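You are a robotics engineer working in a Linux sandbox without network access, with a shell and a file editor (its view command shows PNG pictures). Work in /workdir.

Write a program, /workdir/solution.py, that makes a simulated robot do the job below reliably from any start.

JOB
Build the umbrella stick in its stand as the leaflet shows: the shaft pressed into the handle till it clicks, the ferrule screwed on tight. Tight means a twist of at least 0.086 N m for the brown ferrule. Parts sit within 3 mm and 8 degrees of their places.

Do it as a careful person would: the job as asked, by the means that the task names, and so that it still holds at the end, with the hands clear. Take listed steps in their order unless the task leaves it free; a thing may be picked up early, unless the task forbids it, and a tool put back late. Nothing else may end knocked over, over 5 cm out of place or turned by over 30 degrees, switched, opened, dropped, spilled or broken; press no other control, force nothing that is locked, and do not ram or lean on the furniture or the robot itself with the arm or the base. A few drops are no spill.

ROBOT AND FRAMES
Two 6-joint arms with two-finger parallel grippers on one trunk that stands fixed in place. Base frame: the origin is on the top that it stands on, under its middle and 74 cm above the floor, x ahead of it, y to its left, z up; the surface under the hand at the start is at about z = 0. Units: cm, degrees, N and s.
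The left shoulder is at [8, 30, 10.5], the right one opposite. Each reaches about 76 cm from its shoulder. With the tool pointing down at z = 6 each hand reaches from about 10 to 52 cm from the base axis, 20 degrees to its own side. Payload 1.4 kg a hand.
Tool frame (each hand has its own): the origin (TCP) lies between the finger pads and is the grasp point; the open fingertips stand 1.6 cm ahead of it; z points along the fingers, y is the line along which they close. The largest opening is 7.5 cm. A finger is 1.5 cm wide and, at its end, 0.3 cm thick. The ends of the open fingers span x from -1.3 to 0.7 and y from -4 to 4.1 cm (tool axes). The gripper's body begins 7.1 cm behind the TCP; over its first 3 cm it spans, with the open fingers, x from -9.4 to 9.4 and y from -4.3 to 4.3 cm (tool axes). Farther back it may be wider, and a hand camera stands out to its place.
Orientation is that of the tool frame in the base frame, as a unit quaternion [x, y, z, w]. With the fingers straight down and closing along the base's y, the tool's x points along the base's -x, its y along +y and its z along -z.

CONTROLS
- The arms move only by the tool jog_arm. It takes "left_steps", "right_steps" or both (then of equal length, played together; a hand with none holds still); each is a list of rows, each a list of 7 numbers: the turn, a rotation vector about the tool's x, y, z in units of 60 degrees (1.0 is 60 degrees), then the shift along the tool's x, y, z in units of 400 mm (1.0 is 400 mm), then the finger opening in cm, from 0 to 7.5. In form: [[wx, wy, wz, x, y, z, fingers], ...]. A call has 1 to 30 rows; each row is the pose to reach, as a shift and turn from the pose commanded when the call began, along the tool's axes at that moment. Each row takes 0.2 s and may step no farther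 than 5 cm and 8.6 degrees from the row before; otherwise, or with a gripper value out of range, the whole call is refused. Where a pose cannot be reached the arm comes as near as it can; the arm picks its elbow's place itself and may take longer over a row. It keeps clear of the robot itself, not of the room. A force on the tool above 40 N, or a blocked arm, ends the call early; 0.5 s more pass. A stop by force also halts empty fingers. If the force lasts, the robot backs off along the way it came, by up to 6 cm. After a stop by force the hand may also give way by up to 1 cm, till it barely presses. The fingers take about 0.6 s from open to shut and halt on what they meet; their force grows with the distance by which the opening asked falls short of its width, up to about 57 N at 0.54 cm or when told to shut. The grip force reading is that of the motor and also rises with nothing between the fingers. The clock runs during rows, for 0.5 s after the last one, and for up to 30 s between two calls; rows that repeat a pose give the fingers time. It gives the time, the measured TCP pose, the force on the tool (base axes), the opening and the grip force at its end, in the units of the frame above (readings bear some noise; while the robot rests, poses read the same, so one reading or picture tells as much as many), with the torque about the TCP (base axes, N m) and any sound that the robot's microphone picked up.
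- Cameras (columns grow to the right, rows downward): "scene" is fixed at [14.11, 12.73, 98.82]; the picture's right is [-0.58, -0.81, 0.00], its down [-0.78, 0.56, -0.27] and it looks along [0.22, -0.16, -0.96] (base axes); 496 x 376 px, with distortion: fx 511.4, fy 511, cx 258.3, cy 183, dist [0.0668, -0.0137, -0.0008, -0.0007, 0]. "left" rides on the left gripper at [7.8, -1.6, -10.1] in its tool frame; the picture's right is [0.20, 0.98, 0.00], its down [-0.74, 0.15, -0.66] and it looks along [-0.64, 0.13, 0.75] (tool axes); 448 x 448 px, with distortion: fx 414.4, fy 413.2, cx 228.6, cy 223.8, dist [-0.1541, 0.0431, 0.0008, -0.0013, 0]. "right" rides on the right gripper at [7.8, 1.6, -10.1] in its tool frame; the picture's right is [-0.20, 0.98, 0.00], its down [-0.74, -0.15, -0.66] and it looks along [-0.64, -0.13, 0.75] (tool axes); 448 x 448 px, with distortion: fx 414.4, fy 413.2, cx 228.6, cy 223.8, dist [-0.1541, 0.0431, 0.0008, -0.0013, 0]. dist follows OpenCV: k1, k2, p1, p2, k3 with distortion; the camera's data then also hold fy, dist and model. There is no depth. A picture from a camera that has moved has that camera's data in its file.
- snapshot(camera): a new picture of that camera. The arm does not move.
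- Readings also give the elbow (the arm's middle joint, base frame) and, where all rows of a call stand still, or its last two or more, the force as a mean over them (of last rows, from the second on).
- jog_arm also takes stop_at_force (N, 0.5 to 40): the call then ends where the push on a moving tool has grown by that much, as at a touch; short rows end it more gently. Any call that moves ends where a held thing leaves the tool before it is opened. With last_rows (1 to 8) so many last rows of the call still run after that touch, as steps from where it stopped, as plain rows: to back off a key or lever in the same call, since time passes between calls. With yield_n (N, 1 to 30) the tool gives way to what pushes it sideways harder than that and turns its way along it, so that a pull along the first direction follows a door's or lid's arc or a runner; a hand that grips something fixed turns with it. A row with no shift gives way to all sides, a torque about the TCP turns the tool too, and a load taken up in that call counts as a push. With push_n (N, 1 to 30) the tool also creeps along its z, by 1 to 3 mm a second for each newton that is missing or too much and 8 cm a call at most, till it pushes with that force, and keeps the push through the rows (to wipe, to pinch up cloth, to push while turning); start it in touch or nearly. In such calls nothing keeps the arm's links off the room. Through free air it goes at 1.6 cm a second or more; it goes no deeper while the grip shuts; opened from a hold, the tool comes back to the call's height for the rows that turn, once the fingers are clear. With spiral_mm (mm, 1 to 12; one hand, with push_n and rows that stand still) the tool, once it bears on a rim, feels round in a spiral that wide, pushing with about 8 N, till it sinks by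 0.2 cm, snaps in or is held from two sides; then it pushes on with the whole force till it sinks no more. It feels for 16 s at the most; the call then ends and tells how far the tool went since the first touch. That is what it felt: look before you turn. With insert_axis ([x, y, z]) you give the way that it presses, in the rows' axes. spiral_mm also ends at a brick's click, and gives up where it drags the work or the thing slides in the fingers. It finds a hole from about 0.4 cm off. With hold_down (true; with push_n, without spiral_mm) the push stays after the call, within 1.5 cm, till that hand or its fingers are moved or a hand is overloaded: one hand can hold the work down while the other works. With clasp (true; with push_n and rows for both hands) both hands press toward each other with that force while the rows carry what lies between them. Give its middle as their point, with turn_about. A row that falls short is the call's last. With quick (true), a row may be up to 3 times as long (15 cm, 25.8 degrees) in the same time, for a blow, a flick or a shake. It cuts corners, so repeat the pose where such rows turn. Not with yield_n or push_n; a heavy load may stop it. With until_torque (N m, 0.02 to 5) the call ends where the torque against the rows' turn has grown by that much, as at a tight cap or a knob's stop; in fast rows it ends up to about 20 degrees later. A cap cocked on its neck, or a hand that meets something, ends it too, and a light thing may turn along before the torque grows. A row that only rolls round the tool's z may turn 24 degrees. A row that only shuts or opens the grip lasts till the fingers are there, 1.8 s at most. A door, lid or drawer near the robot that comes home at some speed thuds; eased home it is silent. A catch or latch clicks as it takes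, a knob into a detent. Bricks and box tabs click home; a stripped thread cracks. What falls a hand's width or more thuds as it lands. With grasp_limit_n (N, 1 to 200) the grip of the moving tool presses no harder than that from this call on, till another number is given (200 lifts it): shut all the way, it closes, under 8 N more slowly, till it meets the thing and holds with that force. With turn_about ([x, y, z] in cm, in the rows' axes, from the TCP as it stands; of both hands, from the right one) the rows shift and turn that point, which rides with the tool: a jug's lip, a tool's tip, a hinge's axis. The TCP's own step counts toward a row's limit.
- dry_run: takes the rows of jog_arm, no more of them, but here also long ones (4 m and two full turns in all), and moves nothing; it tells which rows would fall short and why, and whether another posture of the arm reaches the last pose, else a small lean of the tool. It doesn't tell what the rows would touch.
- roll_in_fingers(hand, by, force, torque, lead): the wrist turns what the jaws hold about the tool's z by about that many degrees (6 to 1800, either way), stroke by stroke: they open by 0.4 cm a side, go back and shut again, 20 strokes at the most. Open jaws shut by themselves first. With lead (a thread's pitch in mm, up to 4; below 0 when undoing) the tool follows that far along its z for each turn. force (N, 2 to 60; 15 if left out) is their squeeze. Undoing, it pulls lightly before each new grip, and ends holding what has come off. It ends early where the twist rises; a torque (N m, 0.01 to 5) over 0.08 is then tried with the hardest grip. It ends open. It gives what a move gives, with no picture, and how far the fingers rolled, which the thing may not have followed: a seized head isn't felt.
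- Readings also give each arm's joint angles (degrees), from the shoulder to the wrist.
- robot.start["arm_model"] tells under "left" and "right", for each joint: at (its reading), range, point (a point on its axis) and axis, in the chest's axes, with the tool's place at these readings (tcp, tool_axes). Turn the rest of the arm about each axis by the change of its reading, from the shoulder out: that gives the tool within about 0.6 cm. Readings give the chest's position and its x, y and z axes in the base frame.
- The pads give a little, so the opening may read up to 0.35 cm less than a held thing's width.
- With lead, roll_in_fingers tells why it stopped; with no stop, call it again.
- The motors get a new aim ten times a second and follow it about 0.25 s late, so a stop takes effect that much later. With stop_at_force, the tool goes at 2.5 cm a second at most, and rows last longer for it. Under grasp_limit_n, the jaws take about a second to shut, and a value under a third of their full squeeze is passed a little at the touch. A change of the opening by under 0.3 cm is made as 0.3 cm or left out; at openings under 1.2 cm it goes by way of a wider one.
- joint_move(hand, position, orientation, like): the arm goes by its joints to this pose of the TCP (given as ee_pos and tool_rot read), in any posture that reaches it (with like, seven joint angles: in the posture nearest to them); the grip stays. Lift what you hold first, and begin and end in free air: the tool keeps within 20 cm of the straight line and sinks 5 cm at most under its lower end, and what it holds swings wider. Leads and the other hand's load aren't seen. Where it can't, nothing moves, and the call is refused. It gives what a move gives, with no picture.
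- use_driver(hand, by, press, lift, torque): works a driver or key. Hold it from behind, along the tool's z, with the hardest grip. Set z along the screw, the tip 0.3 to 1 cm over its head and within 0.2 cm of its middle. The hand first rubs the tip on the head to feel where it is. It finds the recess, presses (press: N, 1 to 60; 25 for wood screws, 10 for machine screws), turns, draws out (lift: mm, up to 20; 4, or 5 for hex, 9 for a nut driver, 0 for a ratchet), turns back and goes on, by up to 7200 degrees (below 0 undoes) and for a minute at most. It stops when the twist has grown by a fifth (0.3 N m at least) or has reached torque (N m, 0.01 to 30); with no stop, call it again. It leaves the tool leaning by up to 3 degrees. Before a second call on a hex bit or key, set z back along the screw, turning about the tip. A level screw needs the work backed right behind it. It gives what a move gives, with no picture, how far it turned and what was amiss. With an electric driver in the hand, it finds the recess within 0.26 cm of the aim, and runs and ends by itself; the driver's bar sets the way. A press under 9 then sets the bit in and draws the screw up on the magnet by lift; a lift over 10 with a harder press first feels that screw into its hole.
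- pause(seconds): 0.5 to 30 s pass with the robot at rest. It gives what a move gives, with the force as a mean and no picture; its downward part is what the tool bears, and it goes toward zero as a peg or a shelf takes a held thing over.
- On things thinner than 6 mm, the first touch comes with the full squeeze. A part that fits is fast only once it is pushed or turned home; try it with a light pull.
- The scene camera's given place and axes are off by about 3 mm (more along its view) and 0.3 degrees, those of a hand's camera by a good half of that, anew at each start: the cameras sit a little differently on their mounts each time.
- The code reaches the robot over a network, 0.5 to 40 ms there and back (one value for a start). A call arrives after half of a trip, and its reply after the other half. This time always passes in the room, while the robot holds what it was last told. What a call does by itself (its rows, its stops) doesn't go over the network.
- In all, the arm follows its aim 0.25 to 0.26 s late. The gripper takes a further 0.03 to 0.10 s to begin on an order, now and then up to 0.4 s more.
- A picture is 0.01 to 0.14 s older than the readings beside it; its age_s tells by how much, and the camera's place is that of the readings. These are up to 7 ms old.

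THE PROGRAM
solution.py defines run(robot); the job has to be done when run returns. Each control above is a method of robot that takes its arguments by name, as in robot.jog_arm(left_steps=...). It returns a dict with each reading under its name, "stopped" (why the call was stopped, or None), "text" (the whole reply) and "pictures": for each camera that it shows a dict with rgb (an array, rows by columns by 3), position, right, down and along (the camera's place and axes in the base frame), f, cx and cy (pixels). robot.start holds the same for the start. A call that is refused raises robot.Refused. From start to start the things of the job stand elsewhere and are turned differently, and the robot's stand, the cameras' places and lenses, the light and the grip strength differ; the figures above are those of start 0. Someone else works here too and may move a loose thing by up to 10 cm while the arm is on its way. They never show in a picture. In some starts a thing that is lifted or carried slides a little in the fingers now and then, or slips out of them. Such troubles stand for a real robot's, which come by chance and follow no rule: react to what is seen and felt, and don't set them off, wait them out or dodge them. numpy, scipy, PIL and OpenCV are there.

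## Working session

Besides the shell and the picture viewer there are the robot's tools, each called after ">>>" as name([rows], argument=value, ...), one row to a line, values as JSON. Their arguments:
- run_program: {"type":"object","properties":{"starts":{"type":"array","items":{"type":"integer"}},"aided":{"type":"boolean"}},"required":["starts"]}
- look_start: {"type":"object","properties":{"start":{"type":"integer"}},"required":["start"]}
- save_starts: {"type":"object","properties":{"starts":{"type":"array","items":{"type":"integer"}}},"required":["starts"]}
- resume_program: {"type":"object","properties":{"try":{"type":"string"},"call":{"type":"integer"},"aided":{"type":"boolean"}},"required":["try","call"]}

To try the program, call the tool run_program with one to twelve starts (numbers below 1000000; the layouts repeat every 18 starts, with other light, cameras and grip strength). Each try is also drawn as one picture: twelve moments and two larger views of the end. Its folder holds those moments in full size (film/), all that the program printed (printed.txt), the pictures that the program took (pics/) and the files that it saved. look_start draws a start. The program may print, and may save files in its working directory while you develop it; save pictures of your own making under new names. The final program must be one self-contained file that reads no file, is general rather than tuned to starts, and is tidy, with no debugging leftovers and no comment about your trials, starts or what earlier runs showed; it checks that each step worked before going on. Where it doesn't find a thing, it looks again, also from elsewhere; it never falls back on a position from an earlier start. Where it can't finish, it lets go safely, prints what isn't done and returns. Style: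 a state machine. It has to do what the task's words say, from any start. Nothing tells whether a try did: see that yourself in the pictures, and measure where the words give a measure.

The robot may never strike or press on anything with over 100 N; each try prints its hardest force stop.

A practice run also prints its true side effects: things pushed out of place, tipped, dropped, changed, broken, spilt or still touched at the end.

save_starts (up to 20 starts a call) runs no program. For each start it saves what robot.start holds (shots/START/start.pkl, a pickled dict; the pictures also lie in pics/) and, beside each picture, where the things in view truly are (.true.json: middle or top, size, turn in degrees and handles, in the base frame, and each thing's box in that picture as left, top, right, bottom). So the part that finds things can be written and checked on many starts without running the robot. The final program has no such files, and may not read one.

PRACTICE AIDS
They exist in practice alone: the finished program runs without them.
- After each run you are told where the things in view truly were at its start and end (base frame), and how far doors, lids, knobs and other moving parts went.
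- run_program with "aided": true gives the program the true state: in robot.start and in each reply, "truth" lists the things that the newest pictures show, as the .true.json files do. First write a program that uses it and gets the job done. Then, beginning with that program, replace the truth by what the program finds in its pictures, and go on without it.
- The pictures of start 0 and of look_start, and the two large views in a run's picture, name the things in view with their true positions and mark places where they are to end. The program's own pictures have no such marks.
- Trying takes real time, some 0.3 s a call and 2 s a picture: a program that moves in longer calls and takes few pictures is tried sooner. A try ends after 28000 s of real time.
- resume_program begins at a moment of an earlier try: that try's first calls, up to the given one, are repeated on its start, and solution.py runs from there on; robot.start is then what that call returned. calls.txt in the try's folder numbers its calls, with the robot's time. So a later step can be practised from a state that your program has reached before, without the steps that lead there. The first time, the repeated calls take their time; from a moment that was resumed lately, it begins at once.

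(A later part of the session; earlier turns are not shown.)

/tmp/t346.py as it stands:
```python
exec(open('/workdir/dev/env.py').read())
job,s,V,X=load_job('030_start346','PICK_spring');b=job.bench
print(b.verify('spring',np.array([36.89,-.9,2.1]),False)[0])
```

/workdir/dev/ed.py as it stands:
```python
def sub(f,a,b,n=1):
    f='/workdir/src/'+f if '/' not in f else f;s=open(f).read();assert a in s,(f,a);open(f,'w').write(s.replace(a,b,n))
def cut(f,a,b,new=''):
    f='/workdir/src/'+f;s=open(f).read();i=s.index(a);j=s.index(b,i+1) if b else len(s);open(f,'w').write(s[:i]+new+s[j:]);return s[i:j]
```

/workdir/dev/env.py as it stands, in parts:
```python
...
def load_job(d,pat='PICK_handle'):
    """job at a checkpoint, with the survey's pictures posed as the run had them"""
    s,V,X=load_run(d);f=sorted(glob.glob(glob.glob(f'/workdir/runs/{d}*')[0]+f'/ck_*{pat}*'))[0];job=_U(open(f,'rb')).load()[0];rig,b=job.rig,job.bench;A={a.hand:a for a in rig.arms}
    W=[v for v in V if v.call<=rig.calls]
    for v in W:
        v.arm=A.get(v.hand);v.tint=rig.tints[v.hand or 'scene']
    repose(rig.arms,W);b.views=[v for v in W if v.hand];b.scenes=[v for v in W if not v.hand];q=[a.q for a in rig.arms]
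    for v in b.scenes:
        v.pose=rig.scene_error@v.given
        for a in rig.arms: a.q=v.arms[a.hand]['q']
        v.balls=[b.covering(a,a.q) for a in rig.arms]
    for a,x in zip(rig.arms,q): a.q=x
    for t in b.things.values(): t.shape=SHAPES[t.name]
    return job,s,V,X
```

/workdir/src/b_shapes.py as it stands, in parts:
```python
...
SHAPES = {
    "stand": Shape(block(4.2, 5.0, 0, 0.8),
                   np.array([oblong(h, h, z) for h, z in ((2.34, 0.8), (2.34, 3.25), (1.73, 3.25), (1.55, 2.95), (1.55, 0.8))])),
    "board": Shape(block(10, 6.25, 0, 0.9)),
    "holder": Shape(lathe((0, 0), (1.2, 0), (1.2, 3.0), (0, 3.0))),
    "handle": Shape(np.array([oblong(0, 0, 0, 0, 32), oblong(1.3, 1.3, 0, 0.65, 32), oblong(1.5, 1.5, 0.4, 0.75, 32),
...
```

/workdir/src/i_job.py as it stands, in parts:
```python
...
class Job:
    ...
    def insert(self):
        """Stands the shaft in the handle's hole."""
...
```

```bash
cd /workdir && python - <<'E'
import sys;sys.path.insert(0,'dev')
from ed import sub
sub('/workdir/dev/env.py','''    for t in b.things.values(): t.shape=SHAPES[t.name]
''','''    for t in b.things.values(): t.shape=SHAPES[t.name]
    b.__dict__.setdefault("misses", collections.defaultdict(list))
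''')
E
OMP_NUM_THREADS=1 python /tmp/t346.py; sed -n 112,132p src/b_shapes.py | cut -c1-200; grep -n "middle" src/b_shapes.py
```

```text
  verify spring [36.89 -0.9   2.1 ] 3 0.71 [36.37 -0.58  1.26] [-0.96  0.06 -0.26]
0.42752641439437866
SHAPES = {
    "stand": Shape(block(4.2, 5.0, 0, 0.8),
                   np.array([oblong(h, h, z) for h, z in ((2.34, 0.8), (2.34, 3.25), (1.73, 3.25), (1.55, 2.95), (1.55, 0.8))])),
    "board": Shape(block(10, 6.25, 0, 0.9)),
    "holder": Shape(lathe((0, 0), (1.2, 0), (1.2, 3.0), (0, 3.0))),
    "handle": Shape(np.array([oblong(0, 0, 0, 0, 32), oblong(1.3, 1.3, 0, 0.65, 32), oblong(1.5, 1.5, 0.4, 0.75, 32),
                              oblong(1.5, 1.5, 5.0, 0.75, 32), oblong(1.35, 1.35, 5.6, 0.7, 32),
                              circle(0.42, 5.6), circle(0.42, 2.6), circle(0, 2.6)])),
    "shaft": Shape(lathe((0, 0), (0.385, 0), (0.385, 13.4), (0.29, 13.4), (0.29, 17.5), (0, 17.5), corners=24)),
    "cup": Shape(lathe((0.43, 0), (1.3, 0), (1.62, 0.36), (1.84, 0.68), (1.9, 0.9), (1.9, 1.8), (1.68, 1.8), (1.68, 1.0),
                       (1.2, 0.27), (0.43, 0.27))),
    "spring": Shape(lathe((0, 0), (0.6, 0), (0.6, 2.6), (0, 2.6))),
    "runner": Shape(lathe((0.44, 0), (0.68, 0), (0.68, 0.15), (0.54, 0.45), (0.54, 1.3), (0.685, 1.57),
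                          *crown(1.11, 3.45, 3.67, 3.9, 4.23, 4.4), (0.44, 4.4))),
    "sleeve": Shape(lathe((0.44, 0), (0.68, 0), (0.68, 2.2), (0.44, 2.2))),
    "notch": Shape(lathe((0.32, 0), (0.685, 0), *crown(1.17, 0.5, 0.71, 0.935, 1.2, 1.3), (0.32, 1.3))),
    "washer": Shape(lathe((0.33, 0), (1.4, 0), (1.4, 0.3), (0.33, 0.3))),
    "rosette": Shape(lathe((0.33, 0), (1.86, 0), (1.86, 0.3), (0.33, 0.3))),
    "cap": Shape(lathe((0.32, 0), (1.6, 0), (1.6, 0.36), (1.42, 0.58), (1.15, 0.71), (0.8, 0.8), (0.32, 0.84))),
    "ferrule": Shape(lathe((0, 0), (0.795, 0), (0.795, 1.8), (0.66, 2.8), (0.5, 3.6), (0.4, 3.8), (0, 3.8))),
}
65:        self.middle = UP * self.height / 2
```

>>> run_program(starts=[352,353,354,355,356,357,358,359,360,361,362,363], aided=true)

```text
start 352: the program ran to its end; ended at 1886 s after 882 calls; force stops 0; side effects: none; picture: runs/031_start352/film.png
truly, at the start (base frame, cm): square blue handle middle [44.1, -0.1, 2.8], turned -101.0 degrees; yellow tip cup middle [28.5, 9.0, 0.9], turned -2.0 degrees; buffer spring middle [23.1, 6.1, 1.3], turned -90.0 degrees; slim runner middle [49.8, -3.5, 2.2], turned 135.0 degrees; white stop sleeve middle [30.1, -4.2, 1.1], turned 124.0 degrees; top notch middle [10.2, 13.4, 0.7], turned 154.0 degrees; green felt washer middle [36.1, -8.0, 2.1], turned -89.0 degrees; red rosette middle [29.8, 22.9, 2.1], turned -80.0 degrees; silver top cap middle [23.2, -14.3, 2.3], turned -89.0 degrees; short shaft middle [42.6, 25.1, 9.7], turned -80.0 degrees; brown ferrule middle [42.9, 4.6, 1.9], turned 40.0 degrees; red upper shell middle [40.8, -31.0, 1.8], turned -90.0 degrees; teal upper shell middle [40.8, -25.5, 1.8], turned -90.0 degrees; yellow upper shell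 middle [40.8, -36.5, 1.8], turned -90.0 degrees; shell board middle [35.0, -31.0, 0.5], turned -90.0 degrees; teal lower shell middle [29.6, -31.0, 1.7], turned -90.0 degrees
truly, at the end (base frame, cm): square blue handle middle [35.0, 4.5, 3.6], turned -91.0 degrees; yellow tip cup middle [35.0, 4.5, 7.3], turned 14.0 degrees; buffer spring middle [34.9, 4.5, 8.0], turned -104.0 degrees; slim runner middle [35.0, 4.5, 11.5], turned 149.0 degrees; white stop sleeve middle [35.0, 4.5, 14.8], turned 143.0 degrees; top notch middle [7.6, 18.9, 0.7], turned 154.0 degrees; green felt washer middle [36.1, -8.0, 2.1], turned -89.0 degrees; red rosette middle [29.8, 22.9, 2.1], turned -80.0 degrees; silver top cap middle [23.2, -14.3, 2.3], turned -89.0 degrees; short shaft middle [35.0, 4.5, 12.6], turned -89.0 degrees; brown ferrule middle [42.9, 4.6, 1.9], turned 40.0 degrees; red lower shell middle [29.6, -36.5, 1.7], turned -90.0 degrees; teal lower shell middle [29.6, -31.0, 1.7], turned -90.0 degrees; yellow upper shell middle [40.8, -36.5, 1.8], turned -90.0 degrees; shell board middle [35.0, -31.0, 0.5], turned -90.0 degrees; yellow lower shell middle [29.6, -25.5, 1.7], turned -90.0 degrees
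Notch: it is not where it was seen.
Notch: it is not to be seen.
Notch: it is not to be seen.
Notch: it is not to be seen.
Notch: it is not to be seen.
Notch: it is not to be seen.
Notch: no hand can get at it.
Notch: it is not to be seen.
Not done: the notch is not on the stick; the washer is not on the stick; the rosette is not on the stick; the cap is not on the stick; the ferrule is not on the stick.

start 353: the program ran to its end; ended at 1245 s after 751 calls; force stops 0; side effects: none; picture: runs/031_start353/film.png
truly, at the start (base frame, cm): square blue handle middle [15.2, 24.4, 2.8], turned 146.0 degrees; yellow tip cup middle [17.9, 6.7, 0.9], turned 61.0 degrees; buffer spring middle [27.9, 14.7, 2.2], turned 17.0 degrees; slim runner middle [29.6, -3.7, 3.0], turned 5.0 degrees; white stop sleeve middle [43.3, -9.5, 1.1], turned -71.0 degrees; top notch middle [32.2, 7.2, 0.7], turned -130.0 degrees; green felt washer middle [34.5, -15.9, 2.1], turned -100.0 degrees; red rosette middle [23.7, 20.5, 2.1], turned -87.0 degrees; silver top cap middle [20.6, -19.7, 2.3], turned -100.0 degrees; short shaft middle [36.7, 21.1, 9.7], turned -87.0 degrees; brown ferrule middle [40.4, -4.5, 1.9], turned 33.0 degrees; teal upper shell middle [35.8, -30.5, 1.8], turned -90.0 degrees; red upper shell middle [35.8, -36.0, 1.8], turned -90.0 degrees; yellow upper shell middle [35.8, -41.5, 1.8], turned -90.0 degrees; shell board middle [30.0, -36.0, 0.5], turned -90.0 degrees; peg board middle [30.3, 17.8, 2.0], turned -87.0 degrees
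truly, at the end (base frame, cm): square blue handle middle [30.0, -0.5, 3.6], turned -176.0 degrees; yellow tip cup middle [30.0, -0.5, 7.3], turned 44.0 degrees; slim runner middle [30.0, -0.5, 11.5], turned -7.0 degrees; red rosette middle [30.0, -0.5, 19.0], turned -117.0 degrees; silver top cap middle [30.0, -0.5, 19.6], turned -85.0 degrees; brown ferrule middle [30.0, -0.5, 21.9], turned 24.0 degrees; red lower shell middle [24.6, -41.5, 1.7], turned -90.0 degrees; teal lower shell middle [24.6, -36.0, 1.7], turned -90.0 degrees; yellow upper shell middle [35.8, -41.5, 1.8], turned -90.0 degrees; shell board middle [30.0, -36.0, 0.5], turned -90.0 degrees; yellow lower shell middle [24.6, -30.5, 1.7], turned -90.0 degrees; red upper shell middle [35.8, -36.0, 1.8], turned -90.0 degrees; teal upper shell middle [35.8, -30.5, 1.8], turned -90.0 degrees; peg board middle [27.6, -17.8, 1.1], turned -100.0 degrees; peg board middle [30.4, 17.8, 2.0], turned -87.0 degrees; handle leaflet middle [58.4, -57.5, 13.3], turned -90.0 degrees
Ferrule: twist 0.14 N m.
The umbrella stick is built.

start 354: the program ran to its end; ended at 2623 s after 1151 calls; force stops 0; side effects: none; picture: runs/031_start354/film.png
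truly, at the start (base frame, cm): square blue handle middle [42.0, 9.2, 2.8], turned -2.0 degrees; yellow tip cup middle [44.1, 3.2, 0.9], turned -12.0 degrees; buffer spring middle [19.2, 17.6, 1.3], turned 178.0 degrees; slim runner middle [24.9, -4.2, 2.2], turned 119.0 degrees; white stop sleeve middle [50.2, -10.0, 1.1], turned 152.0 degrees; green felt washer middle [45.9, -9.1, 2.1], turned -91.0 degrees; red rosette middle [33.4, 22.6, 2.1], turned -85.0 degrees; silver top cap middle [32.9, -15.0, 2.3], turned -91.0 degrees; short shaft middle [46.4, 23.8, 9.7], turned -85.0 degrees; brown ferrule middle [50.0, -0.9, 1.9], turned -106.0 degrees; red upper shell middle [40.8, -31.0, 1.8], turned -90.0 degrees; teal upper shell middle [40.8, -25.5, 1.8], turned -90.0 degrees; yellow upper shell middle [40.8, -36.5, 1.8], turned -90.0 degrees; peg board middle [40.2, 20.3, 2.0], turned -85.0 degrees; shell board middle [35.0, -31.0, 0.5], turned -90.0 degrees; teal lower shell middle [29.6, -31.0, 1.7], turned -90.0 degrees
truly, at the end (base frame, cm): square blue handle middle [35.0, 4.5, 3.6], turned 0.0 degrees; yellow tip cup middle [34.9, 4.4, 7.6], turned 0.0 degrees; buffer spring middle [35.1, 4.6, 8.5], turned 161.0 degrees; white stop sleeve middle [34.6, 3.3, 8.3], turned 34.0 degrees; top notch middle [25.4, 18.6, 0.7], turned 66.0 degrees; green felt washer middle [45.9, -9.1, 2.1], turned -91.0 degrees; red rosette middle [33.3, 22.6, 2.1], turned -84.0 degrees; silver top cap middle [32.9, -15.0, 2.3], turned -91.0 degrees; brown ferrule middle [20.2, 1.7, 1.9], turned -62.0 degrees; red lower shell middle [29.6, -36.5, 1.7], turned -90.0 degrees; teal lower shell middle [29.6, -31.0, 1.7], turned -90.0 degrees; yellow upper shell middle [40.8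, -36.5, 1.8], turned -90.0 degrees; shell board middle [35.0, -31.0, 0.5], turned -90.0 degrees; yellow lower shell middle [29.6, -25.5, 1.7], turned -90.0 degrees; red upper shell middle [40.8, -31.0, 1.8], turned -90.0 degrees; teal upper shell middle [40.8, -25.5, 1.8], turned -90.0 degrees
Spring: no hand can get at it.
Spring: a move ended early: stopped in row 2 (right hand): the held thing left the tool; the commanded pose is now the measured one.
Spring: it slipped out of the fingers.
Spring: it is not to be seen on the stand.
Sleeve: the fingers did not close on it.
Sleeve: no hand can get at it.
Sleeve: no hand can get at it.
Sleeve: no hand can get at it.
Sleeve: no hand can get at it.
Sleeve: the fingers did not close on it.
Sleeve: no hand can get at it.
Sleeve: no hand can get at it.
Not done: the sleeve is not on the stick; the notch is not on the stick; the washer is not on the stick; the rosette is not on the stick; the cap is not on the stick; the ferrule is not on the stick; the runner was let go on the stick but not seen there.

start 355: the program ran to its end; ended at 1393 s after 865 calls; force stops 0; side effects: none; picture: runs/031_start355/film.png
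truly, at the start (base frame, cm): square blue handle middle [29.4, 27.5, 2.8], turned 146.0 degrees; yellow tip cup middle [32.2, 4.1, 1.7], turned -14.0 degrees; buffer spring middle [39.8, -0.5, 1.3], turned 72.0 degrees; slim runner middle [23.6, -5.7, 1.0], turned 107.0 degrees; white stop sleeve middle [43.1, -25.0, 1.1], turned -176.0 degrees; top notch middle [38.1, 24.1, 0.7], turned -65.0 degrees; green felt washer middle [38.3, -12.6, 2.1], turned -87.0 degrees; red rosette middle [23.5, 17.5, 2.1], turned -90.0 degrees; silver top cap middle [25.6, -19.2, 2.3], turned -87.0 degrees; short shaft middle [36.5, 17.5, 9.7], turned -90.0 degrees; brown ferrule middle [36.8, -4.4, 1.9], turned -179.0 degrees; teal upper shell middle [35.8, -30.5, 1.8], turned -90.0 degrees; red upper shell middle [35.8, -36.0, 1.8], turned -90.0 degrees; yellow upper shell middle [35.8, -41.5, 1.8], turned -90.0 degrees; shell board middle [30.0, -36.0, 0.5], turned -90.0 degrees; yellow lower shell middle [24.6, -30.5, 1.7], turned -90.0 degrees
truly, at the end (base frame, cm): square blue handle middle [30.0, -0.5, 3.6], turned 95.0 degrees; yellow tip cup middle [30.0, -0.5, 7.3], turned 37.0 degrees; slim runner middle [30.0, -0.5, 11.5], turned -133.0 degrees; red rosette middle [30.0, -0.5, 19.0], turned -125.0 degrees; silver top cap middle [30.0, -0.5, 19.6], turned -91.0 degrees; brown ferrule middle [30.0, -0.5, 21.9], turned 151.0 degrees; red lower shell middle [24.6, -41.5, 1.7], turned -90.0 degrees; teal lower shell middle [24.6, -36.0, 1.7], turned -90.0 degrees; yellow upper shell middle [35.8, -41.5, 1.8], turned -90.0 degrees; shell board middle [30.0, -36.0, 0.5], turned -90.0 degrees; yellow lower shell middle [24.6, -30.5, 1.7], turned -90.0 degrees; red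 upper shell middle [35.8, -36.0, 1.8], turned -90.0 degrees; teal upper shell middle [35.8, -30.5, 1.8], turned -90.0 degrees; peg board middle [32.0, -15.9, 1.1], turned -87.0 degrees; peg board middle [30.0, 14.4, 2.0], turned -90.0 degrees; handle leaflet middle [58.4, -57.5, 13.3], turned -90.0 degrees
Ferrule: twist 0.15 N m.
The umbrella stick is built.

start 356: the program ran to its end; ended at 1322 s after 815 calls; force stops 0; side effects: none; picture: runs/031_start356/film.png
truly, at the start (base frame, cm): square blue handle middle [43.9, 2.5, 2.8], turned -35.0 degrees; yellow tip cup middle [13.8, -15.1, 0.9], turned -89.0 degrees; buffer spring middle [46.0, 8.6, 1.3], turned -69.0 degrees; slim runner middle [18.1, 2.6, 2.2], turned -33.0 degrees; white stop sleeve middle [41.8, -3.0, 1.1], turned 133.0 degrees; top notch middle [30.3, 9.7, 1.0], turned -3.0 degrees; green felt washer middle [43.4, -10.9, 2.1], turned -95.0 degrees; red rosette middle [26.1, 25.5, 2.1], turned -74.0 degrees; silver top cap middle [29.9, -15.8, 2.3], turned -95.0 degrees; short shaft middle [38.6, 29.0, 9.7], turned -74.0 degrees; brown ferrule middle [15.0, -7.4, 1.9], turned -61.0 degrees; red upper shell middle [40.8, -31.0, 1.8], turned -90.0 degrees; teal upper shell middle [40.8, -25.5, 1.8], turned -90.0 degrees; yellow upper shell middle [40.8, -36.5, 1.8], turned -90.0 degrees; shell board middle [35.0, -31.0, 0.5], turned -90.0 degrees; peg board middle [33.1, 24.4, 2.0], turned -74.0 degrees
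truly, at the end (base frame, cm): square blue handle middle [35.0, 4.5, 3.6], turned 5.0 degrees; yellow tip cup middle [35.0, 4.5, 7.3], turned -42.0 degrees; slim runner middle [35.0, 4.5, 11.5], turned -49.0 degrees; white stop sleeve middle [35.0, 4.5, 14.8], turned 133.0 degrees; top notch middle [35.0, 4.5, 18.0], turned -104.0 degrees; green felt washer middle [35.0, 4.5, 18.8], turned -94.0 degrees; red rosette middle [35.0, 4.5, 19.0], turned -112.0 degrees; silver top cap middle [35.0, 4.5, 19.6], turned -91.0 degrees; short shaft middle [35.0, 4.5, 12.6], turned -111.0 degrees; brown ferrule middle [35.0, 4.5, 21.9], turned -58.0 degrees; red lower shell middle [29.6, -36.5, 1.7], turned -90.0 degrees; teal lower shell middle [29.6, -31.0, 1.7], turned -90.0 degrees; shell board middle [35.0, -31.0, 0.5], turned -90.0 degrees; yellow upper shell middle [40.8, -36.5, 1.8], turned -90.0 degrees; yellow lower shell middle [29.6, -25.5, 1.7], turned -90.0 degrees; red upper shell middle [40.8, -31.0, 1.8], turned -90.0 degrees
Sleeve: it is not where it was seen.
Ferrule: twist 0.13 N m.
The umbrella stick is built.

start 357: the program ran to its end; ended at 1229 s after 748 calls; force stops 0; side effects: none; picture: runs/031_start357/film.png
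truly, at the start (base frame, cm): square blue handle middle [32.3, 29.9, 2.8], turned 37.0 degrees; yellow tip cup middle [43.0, -10.0, 0.9], turned 54.0 degrees; buffer spring middle [20.1, 4.0, 1.3], turned -50.0 degrees; slim runner middle [36.4, 3.9, 2.2], turned 152.0 degrees; white stop sleeve middle [44.2, -1.4, 1.1], turned 20.0 degrees; top notch middle [38.7, -1.7, 0.7], turned -159.0 degrees; green felt washer middle [33.0, -12.4, 2.1], turned -94.0 degrees; red rosette middle [24.1, 18.6, 2.1], turned -92.0 degrees; silver top cap middle [19.7, -17.5, 2.3], turned -94.0 degrees; short shaft middle [37.0, 18.0, 9.7], turned -92.0 degrees; brown ferrule middle [43.2, -15.6, 1.9], turned 76.0 degrees; teal upper shell middle [35.8, -30.5, 1.8], turned -90.0 degrees; red upper shell middle [35.8, -36.0, 1.8], turned -90.0 degrees; yellow upper shell middle [35.8, -41.5, 1.8], turned -90.0 degrees; shell board middle [30.0, -36.0, 0.5], turned -90.0 degrees; yellow lower shell middle [24.6, -30.5, 1.7], turned -90.0 degrees
truly, at the end (base frame, cm): square blue handle middle [30.0, -0.5, 3.6], turned -86.0 degrees; yellow tip cup middle [30.0, -0.5, 7.3], turned 99.0 degrees; slim runner middle [30.1, -0.5, 11.5], turned 144.0 degrees; red rosette middle [30.0, -0.5, 19.0], turned -120.0 degrees; silver top cap middle [30.0, -0.5, 19.6], turned -79.0 degrees; brown ferrule middle [30.0, -0.5, 21.9], turned 88.0 degrees; red lower shell middle [24.6, -41.5, 1.7], turned -90.0 degrees; teal lower shell middle [24.6, -36.0, 1.7], turned -90.0 degrees; yellow upper shell middle [35.8, -41.5, 1.8], turned -90.0 degrees; shell board middle [30.0, -36.0, 0.5], turned -90.0 degrees; yellow lower shell middle [24.6, -30.5, 1.7], turned -90.0 degrees; red upper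 shell middle [35.8, -36.0, 1.8], turned -90.0 degrees; teal upper shell middle [35.8, -30.5, 1.8], turned -90.0 degrees; peg board middle [30.3, 15.3, 2.0], turned -92.0 degrees; peg board middle [26.3, -14.9, 1.1], turned -94.0 degrees; white tray middle [54.5, 53.5, 1.5], turned -90.0 degrees
Ferrule: twist 0.14 N m.
The umbrella stick is built.

start 358: the program ran to its end; ended at 1248 s after 766 calls; force stops 0; side effects: none; picture: runs/031_start358/film.png
truly, at the start (base frame, cm): square blue handle middle [29.4, 29.9, 2.8], turned 49.0 degrees; yellow tip cup middle [11.0, -13.9, 0.9], turned -68.0 degrees; buffer spring middle [41.7, -3.7, 1.3], turned 90.0 degrees; slim runner middle [28.7, -3.8, 3.0], turned 31.0 degrees; white stop sleeve middle [16.6, -22.3, 1.1], turned 37.0 degrees; top notch middle [20.6, 25.6, 0.7], turned 163.0 degrees; green felt washer middle [35.9, -10.9, 2.1], turned -88.0 degrees; red rosette middle [17.5, 13.9, 2.1], turned -81.0 degrees; silver top cap middle [23.1, -17.3, 2.3], turned -88.0 degrees; short shaft middle [30.3, 15.9, 9.7], turned -81.0 degrees; brown ferrule middle [32.7, -24.0, 1.9], turned 178.0 degrees; teal upper shell middle [35.8, -30.5, 1.8], turned -90.0 degrees; red upper shell middle [35.8, -36.0, 1.8], turned -90.0 degrees; yellow upper shell middle [35.8, -41.5, 1.8], turned -90.0 degrees; shell board middle [30.0, -36.0, 0.5], turned -90.0 degrees; yellow lower shell middle [24.6, -30.5, 1.7], turned -90.0 degrees
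truly, at the end (base frame, cm): square blue handle middle [30.0, -0.5, 3.6], turned 4.0 degrees; yellow tip cup middle [29.9, -0.5, 7.3], turned -29.0 degrees; buffer spring middle [29.9, -0.5, 8.0], turned 106.0 degrees; slim runner middle [30.0, -0.5, 11.5], turned 14.0 degrees; white stop sleeve middle [30.0, -0.5, 14.8], turned 74.0 degrees; top notch middle [30.0, -0.5, 18.0], turned 134.0 degrees; green felt washer middle [30.0, -0.5, 18.8], turned -79.0 degrees; red rosette middle [30.0, -0.5, 19.0], turned -103.0 degrees; silver top cap middle [30.0, -0.5, 19.6], turned -77.0 degrees; short shaft middle [30.0, -0.5, 12.6], turned -82.0 degrees; brown ferrule middle [30.0, -0.5, 21.9], turned 169.0 degrees; red lower shell middle [24.6, -41.5, 1.7], turned -90.0 degrees; teal lower shell middle [24.6, -36.0, 1.7], turned -90.0 degrees; yellow upper shell middle [35.8, -41.5, 1.8], turned -90.0 degrees; shell board middle [30.0, -36.0, 0.5], turned -90.0 degrees; yellow lower shell middle [24.6, -30.5, 1.7], turned -90.0 degrees
Ferrule: twist 0.14 N m.
The umbrella stick is built.

start 359: the program ran to its end; ended at 1294 s after 768 calls; force stops 0; side effects: none; picture: runs/031_start359/film.png
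truly, at the start (base frame, cm): square blue handle middle [36.2, 19.3, 3.7], turned 145.0 degrees; yellow tip cup middle [13.7, 2.8, 0.9], turned 21.0 degrees; buffer spring middle [40.0, 3.5, 1.3], turned 92.0 degrees; slim runner middle [16.4, -15.2, 2.2], turned 137.0 degrees; white stop sleeve middle [15.3, -5.1, 1.1], turned -13.0 degrees; top notch middle [26.0, 8.2, 1.5], turned -129.0 degrees; green felt washer middle [37.0, -5.0, 2.1], turned -81.0 degrees; red rosette middle [28.2, 27.2, 2.1], turned -105.0 degrees; silver top cap middle [25.0, -12.9, 2.3], turned -81.0 degrees; short shaft middle [40.8, 23.9, 9.7], turned -105.0 degrees; brown ferrule middle [40.9, 11.3, 1.9], turned 162.0 degrees; red upper shell middle [35.8, -31.0, 1.8], turned -90.0 degrees; teal upper shell middle [35.8, -25.5, 1.8], turned -90.0 degrees; yellow upper shell middle [35.8, -36.5, 1.8], turned -90.0 degrees; peg board middle [33.7, 22.6, 2.0], turned -105.0 degrees; shell board middle [30.0, -31.0, 0.5], turned -90.0 degrees
truly, at the end (base frame, cm): square blue handle middle [30.0, 4.5, 3.6], turned -176.0 degrees; yellow tip cup middle [30.0, 4.5, 7.3], turned 8.0 degrees; buffer spring middle [30.0, 4.5, 8.0], turned 94.0 degrees; slim runner middle [30.1, 4.5, 11.5], turned 177.0 degrees; white stop sleeve middle [30.0, 4.5, 14.8], turned 15.0 degrees; red rosette middle [30.0, 4.5, 19.0], turned -138.0 degrees; silver top cap middle [30.0, 4.5, 19.6], turned -70.0 degrees; brown ferrule middle [30.0, 4.5, 21.9], turned 120.0 degrees; red lower shell middle [24.6, -36.5, 1.7], turned -90.0 degrees; teal lower shell middle [24.6, -31.0, 1.7], turned -90.0 degrees; yellow upper shell middle [35.8, -36.5, 1.8], turned -90.0 degrees; shell board middle [30.0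, -31.0, 0.5], turned -90.0 degrees; red upper shell middle [35.8, -31.0, 1.8], turned -90.0 degrees; yellow lower shell middle [24.6, -25.5, 1.7], turned -90.0 degrees; teal upper shell middle [35.8, -25.5, 1.8], turned -90.0 degrees; peg board middle [33.6, 22.6, 2.0], turned -105.0 degrees
Cup: it is not where it was seen.
Ferrule: twist 0.12 N m.
The umbrella stick is built.

start 360: the program ran to its end; ended at 1207 s after 756 calls; force stops 0; side effects: none; picture: runs/031_start360/film.png
truly, at the start (base frame, cm): square blue handle middle [47.9, 10.1, 2.8], turned -24.0 degrees; yellow tip cup middle [28.5, 8.6, 0.9], turned -40.0 degrees; buffer spring middle [49.4, 28.4, 1.3], turned -7.0 degrees; slim runner middle [18.6, 1.3, 2.2], turned -62.0 degrees; white stop sleeve middle [11.2, -12.3, 1.1], turned -56.0 degrees; top notch middle [37.5, 19.2, 1.6], turned 34.0 degrees; green felt washer middle [45.3, -7.0, 2.1], turned -83.0 degrees; red rosette middle [26.0, 23.5, 2.1], turned -92.0 degrees; silver top cap middle [33.2, -14.6, 2.3], turned -83.0 degrees; short shaft middle [39.0, 23.0, 9.7], turned -92.0 degrees; brown ferrule middle [42.9, 7.5, 1.9], turned 154.0 degrees; red upper shell middle [40.8, -31.0, 1.8], turned -90.0 degrees; teal upper shell middle [40.8, -25.5, 1.8], turned -90.0 degrees; yellow upper shell middle [40.8, -36.5, 1.8], turned -90.0 degrees; shell board middle [35.0, -31.0, 0.5], turned -90.0 degrees; yellow lower shell middle [29.6, -25.5, 1.7], turned -90.0 degrees
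truly, at the end (base frame, cm): square blue handle middle [35.0, 4.5, 3.6], turned 4.0 degrees; yellow tip cup middle [35.0, 4.5, 7.3], turned -35.0 degrees; buffer spring middle [34.9, 4.5, 8.0], turned -44.0 degrees; slim runner middle [35.0, 4.5, 11.5], turned -72.0 degrees; white stop sleeve middle [35.0, 4.5, 14.8], turned -9.0 degrees; top notch middle [35.0, 4.5, 18.0], turned 74.0 degrees; green felt washer middle [35.0, 4.5, 18.8], turned -75.0 degrees; red rosette middle [35.0, 4.5, 19.0], turned -121.0 degrees; silver top cap middle [35.0, 4.5, 19.6], turned -75.0 degrees; short shaft middle [35.0, 4.5, 12.6], turned -96.0 degrees; brown ferrule middle [35.0, 4.5, 21.9], turned 138.0 degrees; red lower shell middle [29.6, -36.5, 1.7], turned -90.0 degrees; teal lower shell middle [29.6, -31.0, 1.7], turned -90.0 degrees; yellow upper shell middle [40.8, -36.5, 1.8], turned -90.0 degrees; shell board middle [35.0, -31.0, 0.5], turned -90.0 degrees; yellow lower shell middle [29.6, -25.5, 1.7], turned -90.0 degrees
Ferrule: twist 0.14 N m.
The umbrella stick is built.

start 361: the program ran to its end; ended at 1209 s after 772 calls; force stops 0; side effects: none; picture: runs/031_start361/film.png
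truly, at the start (base frame, cm): square blue handle middle [46.9, -0.4, 2.8], turned 97.0 degrees; yellow tip cup middle [49.1, 9.6, 0.9], turned -48.0 degrees; buffer spring middle [43.8, 7.6, 1.3], turned 91.0 degrees; slim runner middle [47.4, -8.3, 2.2], turned 112.0 degrees; white stop sleeve middle [25.6, -3.3, 1.1], turned 94.0 degrees; top notch middle [25.1, 1.6, 0.7], turned 119.0 degrees; green felt washer middle [37.4, -11.1, 2.1], turned -96.0 degrees; red rosette middle [22.2, 23.8, 2.1], turned -84.0 degrees; silver top cap middle [23.9, -15.7, 2.3], turned -96.0 degrees; short shaft middle [35.1, 25.2, 9.7], turned -84.0 degrees; brown ferrule middle [46.1, -14.0, 1.9], turned -28.0 degrees; red upper shell middle [40.8, -31.0, 1.8], turned -90.0 degrees; teal upper shell middle [40.8, -25.5, 1.8], turned -90.0 degrees; yellow upper shell middle [40.8, -36.5, 1.8], turned -90.0 degrees; shell board middle [35.0, -31.0, 0.5], turned -90.0 degrees; teal lower shell middle [29.6, -31.0, 1.7], turned -90.0 degrees
truly, at the end (base frame, cm): square blue handle middle [35.0, 4.5, 3.6], turned -175.0 degrees; yellow tip cup middle [35.0, 4.5, 7.3], turned -62.0 degrees; buffer spring middle [35.0, 4.6, 8.0], turned 86.0 degrees; slim runner middle [35.0, 4.5, 11.5], turned 136.0 degrees; white stop sleeve middle [35.0, 4.5, 14.8], turned 111.0 degrees; red rosette middle [35.0, 4.5, 19.0], turned -106.0 degrees; silver top cap middle [35.0, 4.5, 19.6], turned -82.0 degrees; brown ferrule middle [35.0, 4.5, 21.9], turned -23.0 degrees; red lower shell middle [29.6, -36.5, 1.7], turned -90.0 degrees; teal lower shell middle [29.6, -31.0, 1.7], turned -90.0 degrees; yellow upper shell middle [40.8, -36.5, 1.8], turned -90.0 degrees; shell board middle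 [35.0, -31.0, 0.5], turned -90.0 degrees; yellow lower shell middle [29.6, -25.5, 1.7], turned -90.0 degrees; red upper shell middle [40.8, -31.0, 1.8], turned -90.0 degrees; peg board middle [29.0, 21.5, 2.0], turned -84.0 degrees; teal upper shell middle [40.8, -25.5, 1.8], turned -90.0 degrees
Ferrule: twist 0.16 N m.
The umbrella stick is built.

start 362: the program ran to its end; ended at 1644 s after 1014 calls; force stops 0; side effects: none; picture: runs/031_start362/film.png
truly, at the start (base frame, cm): square blue handle middle [43.3, 13.5, 2.8], turned -150.0 degrees; yellow tip cup middle [46.5, 2.2, 0.9], turned 35.0 degrees; buffer spring middle [45.9, 8.2, 1.3], turned 180.0 degrees; slim runner middle [22.1, -11.7, 2.2], turned 56.0 degrees; white stop sleeve middle [50.0, -20.1, 1.1], turned 60.0 degrees; top notch middle [20.3, 15.9, 1.6], turned 35.0 degrees; green felt washer middle [41.5, -7.5, 2.1], turned -90.0 degrees; red rosette middle [20.9, 22.2, 2.1], turned -96.0 degrees; silver top cap middle [28.5, -13.5, 2.3], turned -90.0 degrees; short shaft middle [33.9, 20.9, 9.7], turned -96.0 degrees; brown ferrule middle [21.9, 4.5, 1.9], turned -13.0 degrees; red upper shell middle [40.8, -31.0, 1.8], turned -90.0 degrees; teal upper shell middle [40.8, -25.5, 1.8], turned -90.0 degrees; yellow upper shell middle [40.8, -36.5, 1.8], turned -90.0 degrees; shell board middle [35.0, -31.0, 0.5], turned -90.0 degrees; teal lower shell middle [29.6, -31.0, 1.7], turned -90.0 degrees
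truly, at the end (base frame, cm): square blue handle middle [35.0, 4.5, 3.6], turned -85.0 degrees; yellow tip cup middle [35.0, 4.5, 7.3], turned 45.0 degrees; slim runner middle [45.7, 2.6, 2.2], turned 90.0 degrees; white stop sleeve middle [35.0, 4.5, 10.4], turned 101.0 degrees; red rosette middle [35.0, 4.5, 19.0], turned -141.0 degrees; silver top cap middle [35.0, 4.5, 19.6], turned -98.0 degrees; short shaft middle [35.0, 4.5, 12.6], turned -100.0 degrees; brown ferrule middle [35.0, 4.5, 21.9], turned -81.0 degrees; red lower shell middle [29.6, -36.5, 1.7], turned -90.0 degrees; teal lower shell middle [29.6, -31.0, 1.7], turned -90.0 degrees; yellow upper shell middle [40.8, -36.5, 1.8], turned -90.0 degrees; shell board middle [35.0, -31.0, 0.5], turned -90.0 degrees; yellow lower shell middle [29.6, -25.5, 1.7], turned -90.0 degrees; red upper shell middle [40.8, -31.0, 1.8], turned -90.0 degrees; teal upper shell middle [40.8, -25.5, 1.8], turned -90.0 degrees; peg board middle [27.1, 18.5, 2.0], turned -96.0 degrees
Ferrule: a move ended early: stopped in row 8 (right hand): the held thing left the tool; the commanded pose is now the measured one.
Ferrule: twist 0.15 N m.
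Not done: the runner was let go on the stick but not seen there; the sleeve was let go on the stick but not seen there.

start 363: the program ran to its end; ended at 1282 s after 787 calls; force stops 0; side effects: none; picture: runs/031_start363/film.png
truly, at the start (base frame, cm): square blue handle middle [44.7, 22.8, 2.8], turned -80.0 degrees; yellow tip cup middle [22.8, -11.6, 1.8], turned 158.0 degrees; buffer spring middle [29.5, 23.6, 1.3], turned 160.0 degrees; slim runner middle [16.5, 4.9, 2.2], turned -10.0 degrees; white stop sleeve middle [45.0, 0.2, 1.1], turned 134.0 degrees; top notch middle [31.3, 29.2, 0.7], turned -32.0 degrees; green felt washer middle [31.7, -11.6, 2.1], turned -81.0 degrees; red rosette middle [23.3, 15.5, 2.1], turned -91.0 degrees; silver top cap middle [19.8, -19.6, 2.3], turned -81.0 degrees; short shaft middle [36.3, 15.3, 9.7], turned -91.0 degrees; brown ferrule middle [42.9, 8.7, 1.9], turned 47.0 degrees; teal upper shell middle [35.8, -30.5, 1.8], turned -90.0 degrees; red upper shell middle [35.8, -36.0, 1.8], turned -90.0 degrees; yellow upper shell middle [35.8, -41.5, 1.8], turned -90.0 degrees; shell board middle [30.0, -36.0, 0.5], turned -90.0 degrees; yellow lower shell middle [24.6, -30.5, 1.7], turned -90.0 degrees
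truly, at the end (base frame, cm): square blue handle middle [30.0, -0.5, 3.6], turned -174.0 degrees; yellow tip cup middle [30.0, -0.5, 7.3], turned 172.0 degrees; slim runner middle [30.1, -0.5, 11.5], turned -33.0 degrees; white stop sleeve middle [30.0, -0.5, 14.8], turned 151.0 degrees; top notch middle [30.0, -0.5, 18.0], turned -88.0 degrees; green felt washer middle [30.0, -0.5, 18.8], turned -80.0 degrees; red rosette middle [30.0, -0.5, 19.0], turned -115.0 degrees; silver top cap middle [30.0, -0.5, 19.6], turned -76.0 degrees; short shaft middle [30.0, -0.5, 12.6], turned -78.0 degrees; brown ferrule middle [30.0, -0.5, 21.9], turned 3.0 degrees; red lower shell middle [24.6, -41.5, 1.7], turned -90.0 degrees; teal lower shell middle [24.6, -36.0, 1.7], turned -90.0 degrees; yellow upper shell middle [35.8, -41.5, 1.8], turned -90.0 degrees; shell board middle [30.0, -36.0, 0.5], turned -90.0 degrees; yellow lower shell middle [24.6, -30.5, 1.7], turned -90.0 degrees; red upper shell middle [35.8, -36.0, 1.8], turned -90.0 degrees
Ferrule: twist 0.14 N m.
The umbrella stick is built.
```

```bash
cd /workdir; ls; wc -l src/*.py; cat dev/lg.sh; ls runs | tail -15
```

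```text
dev
pics
runs
shots
solution.py
src
start0
v
   242 src/a_base.py
   132 src/b_shapes.py
   371 src/c_motion.py
   102 src/d_calib.py
   139 src/e_fit.py
   322 src/f_find.py
   385 src/g_bench.py
   182 src/h_plan.py
   575 src/i_job.py
    70 src/y_debug.py
  2520 total
#!/bin/bash
# lg.sh RUN [from-pattern] [n] : compact log
d=$(ls -d /workdir/runs/$1* | head -1)
cut -c1-250 $d/log.txt | grep -v -e hints -e verify | sed -n "/${2:-WAKE}/,\$p" | head -${3:-80} | sed -e 's/  */ /g' -e 's/\[ /[/g' -e 's/ \]/]/g'
030_start349
030_start350
030_start351
031_start352
031_start353
031_start354
031_start355
031_start356
031_start357
031_start358
031_start359
031_start360
031_start361
031_start362
031_start363
```

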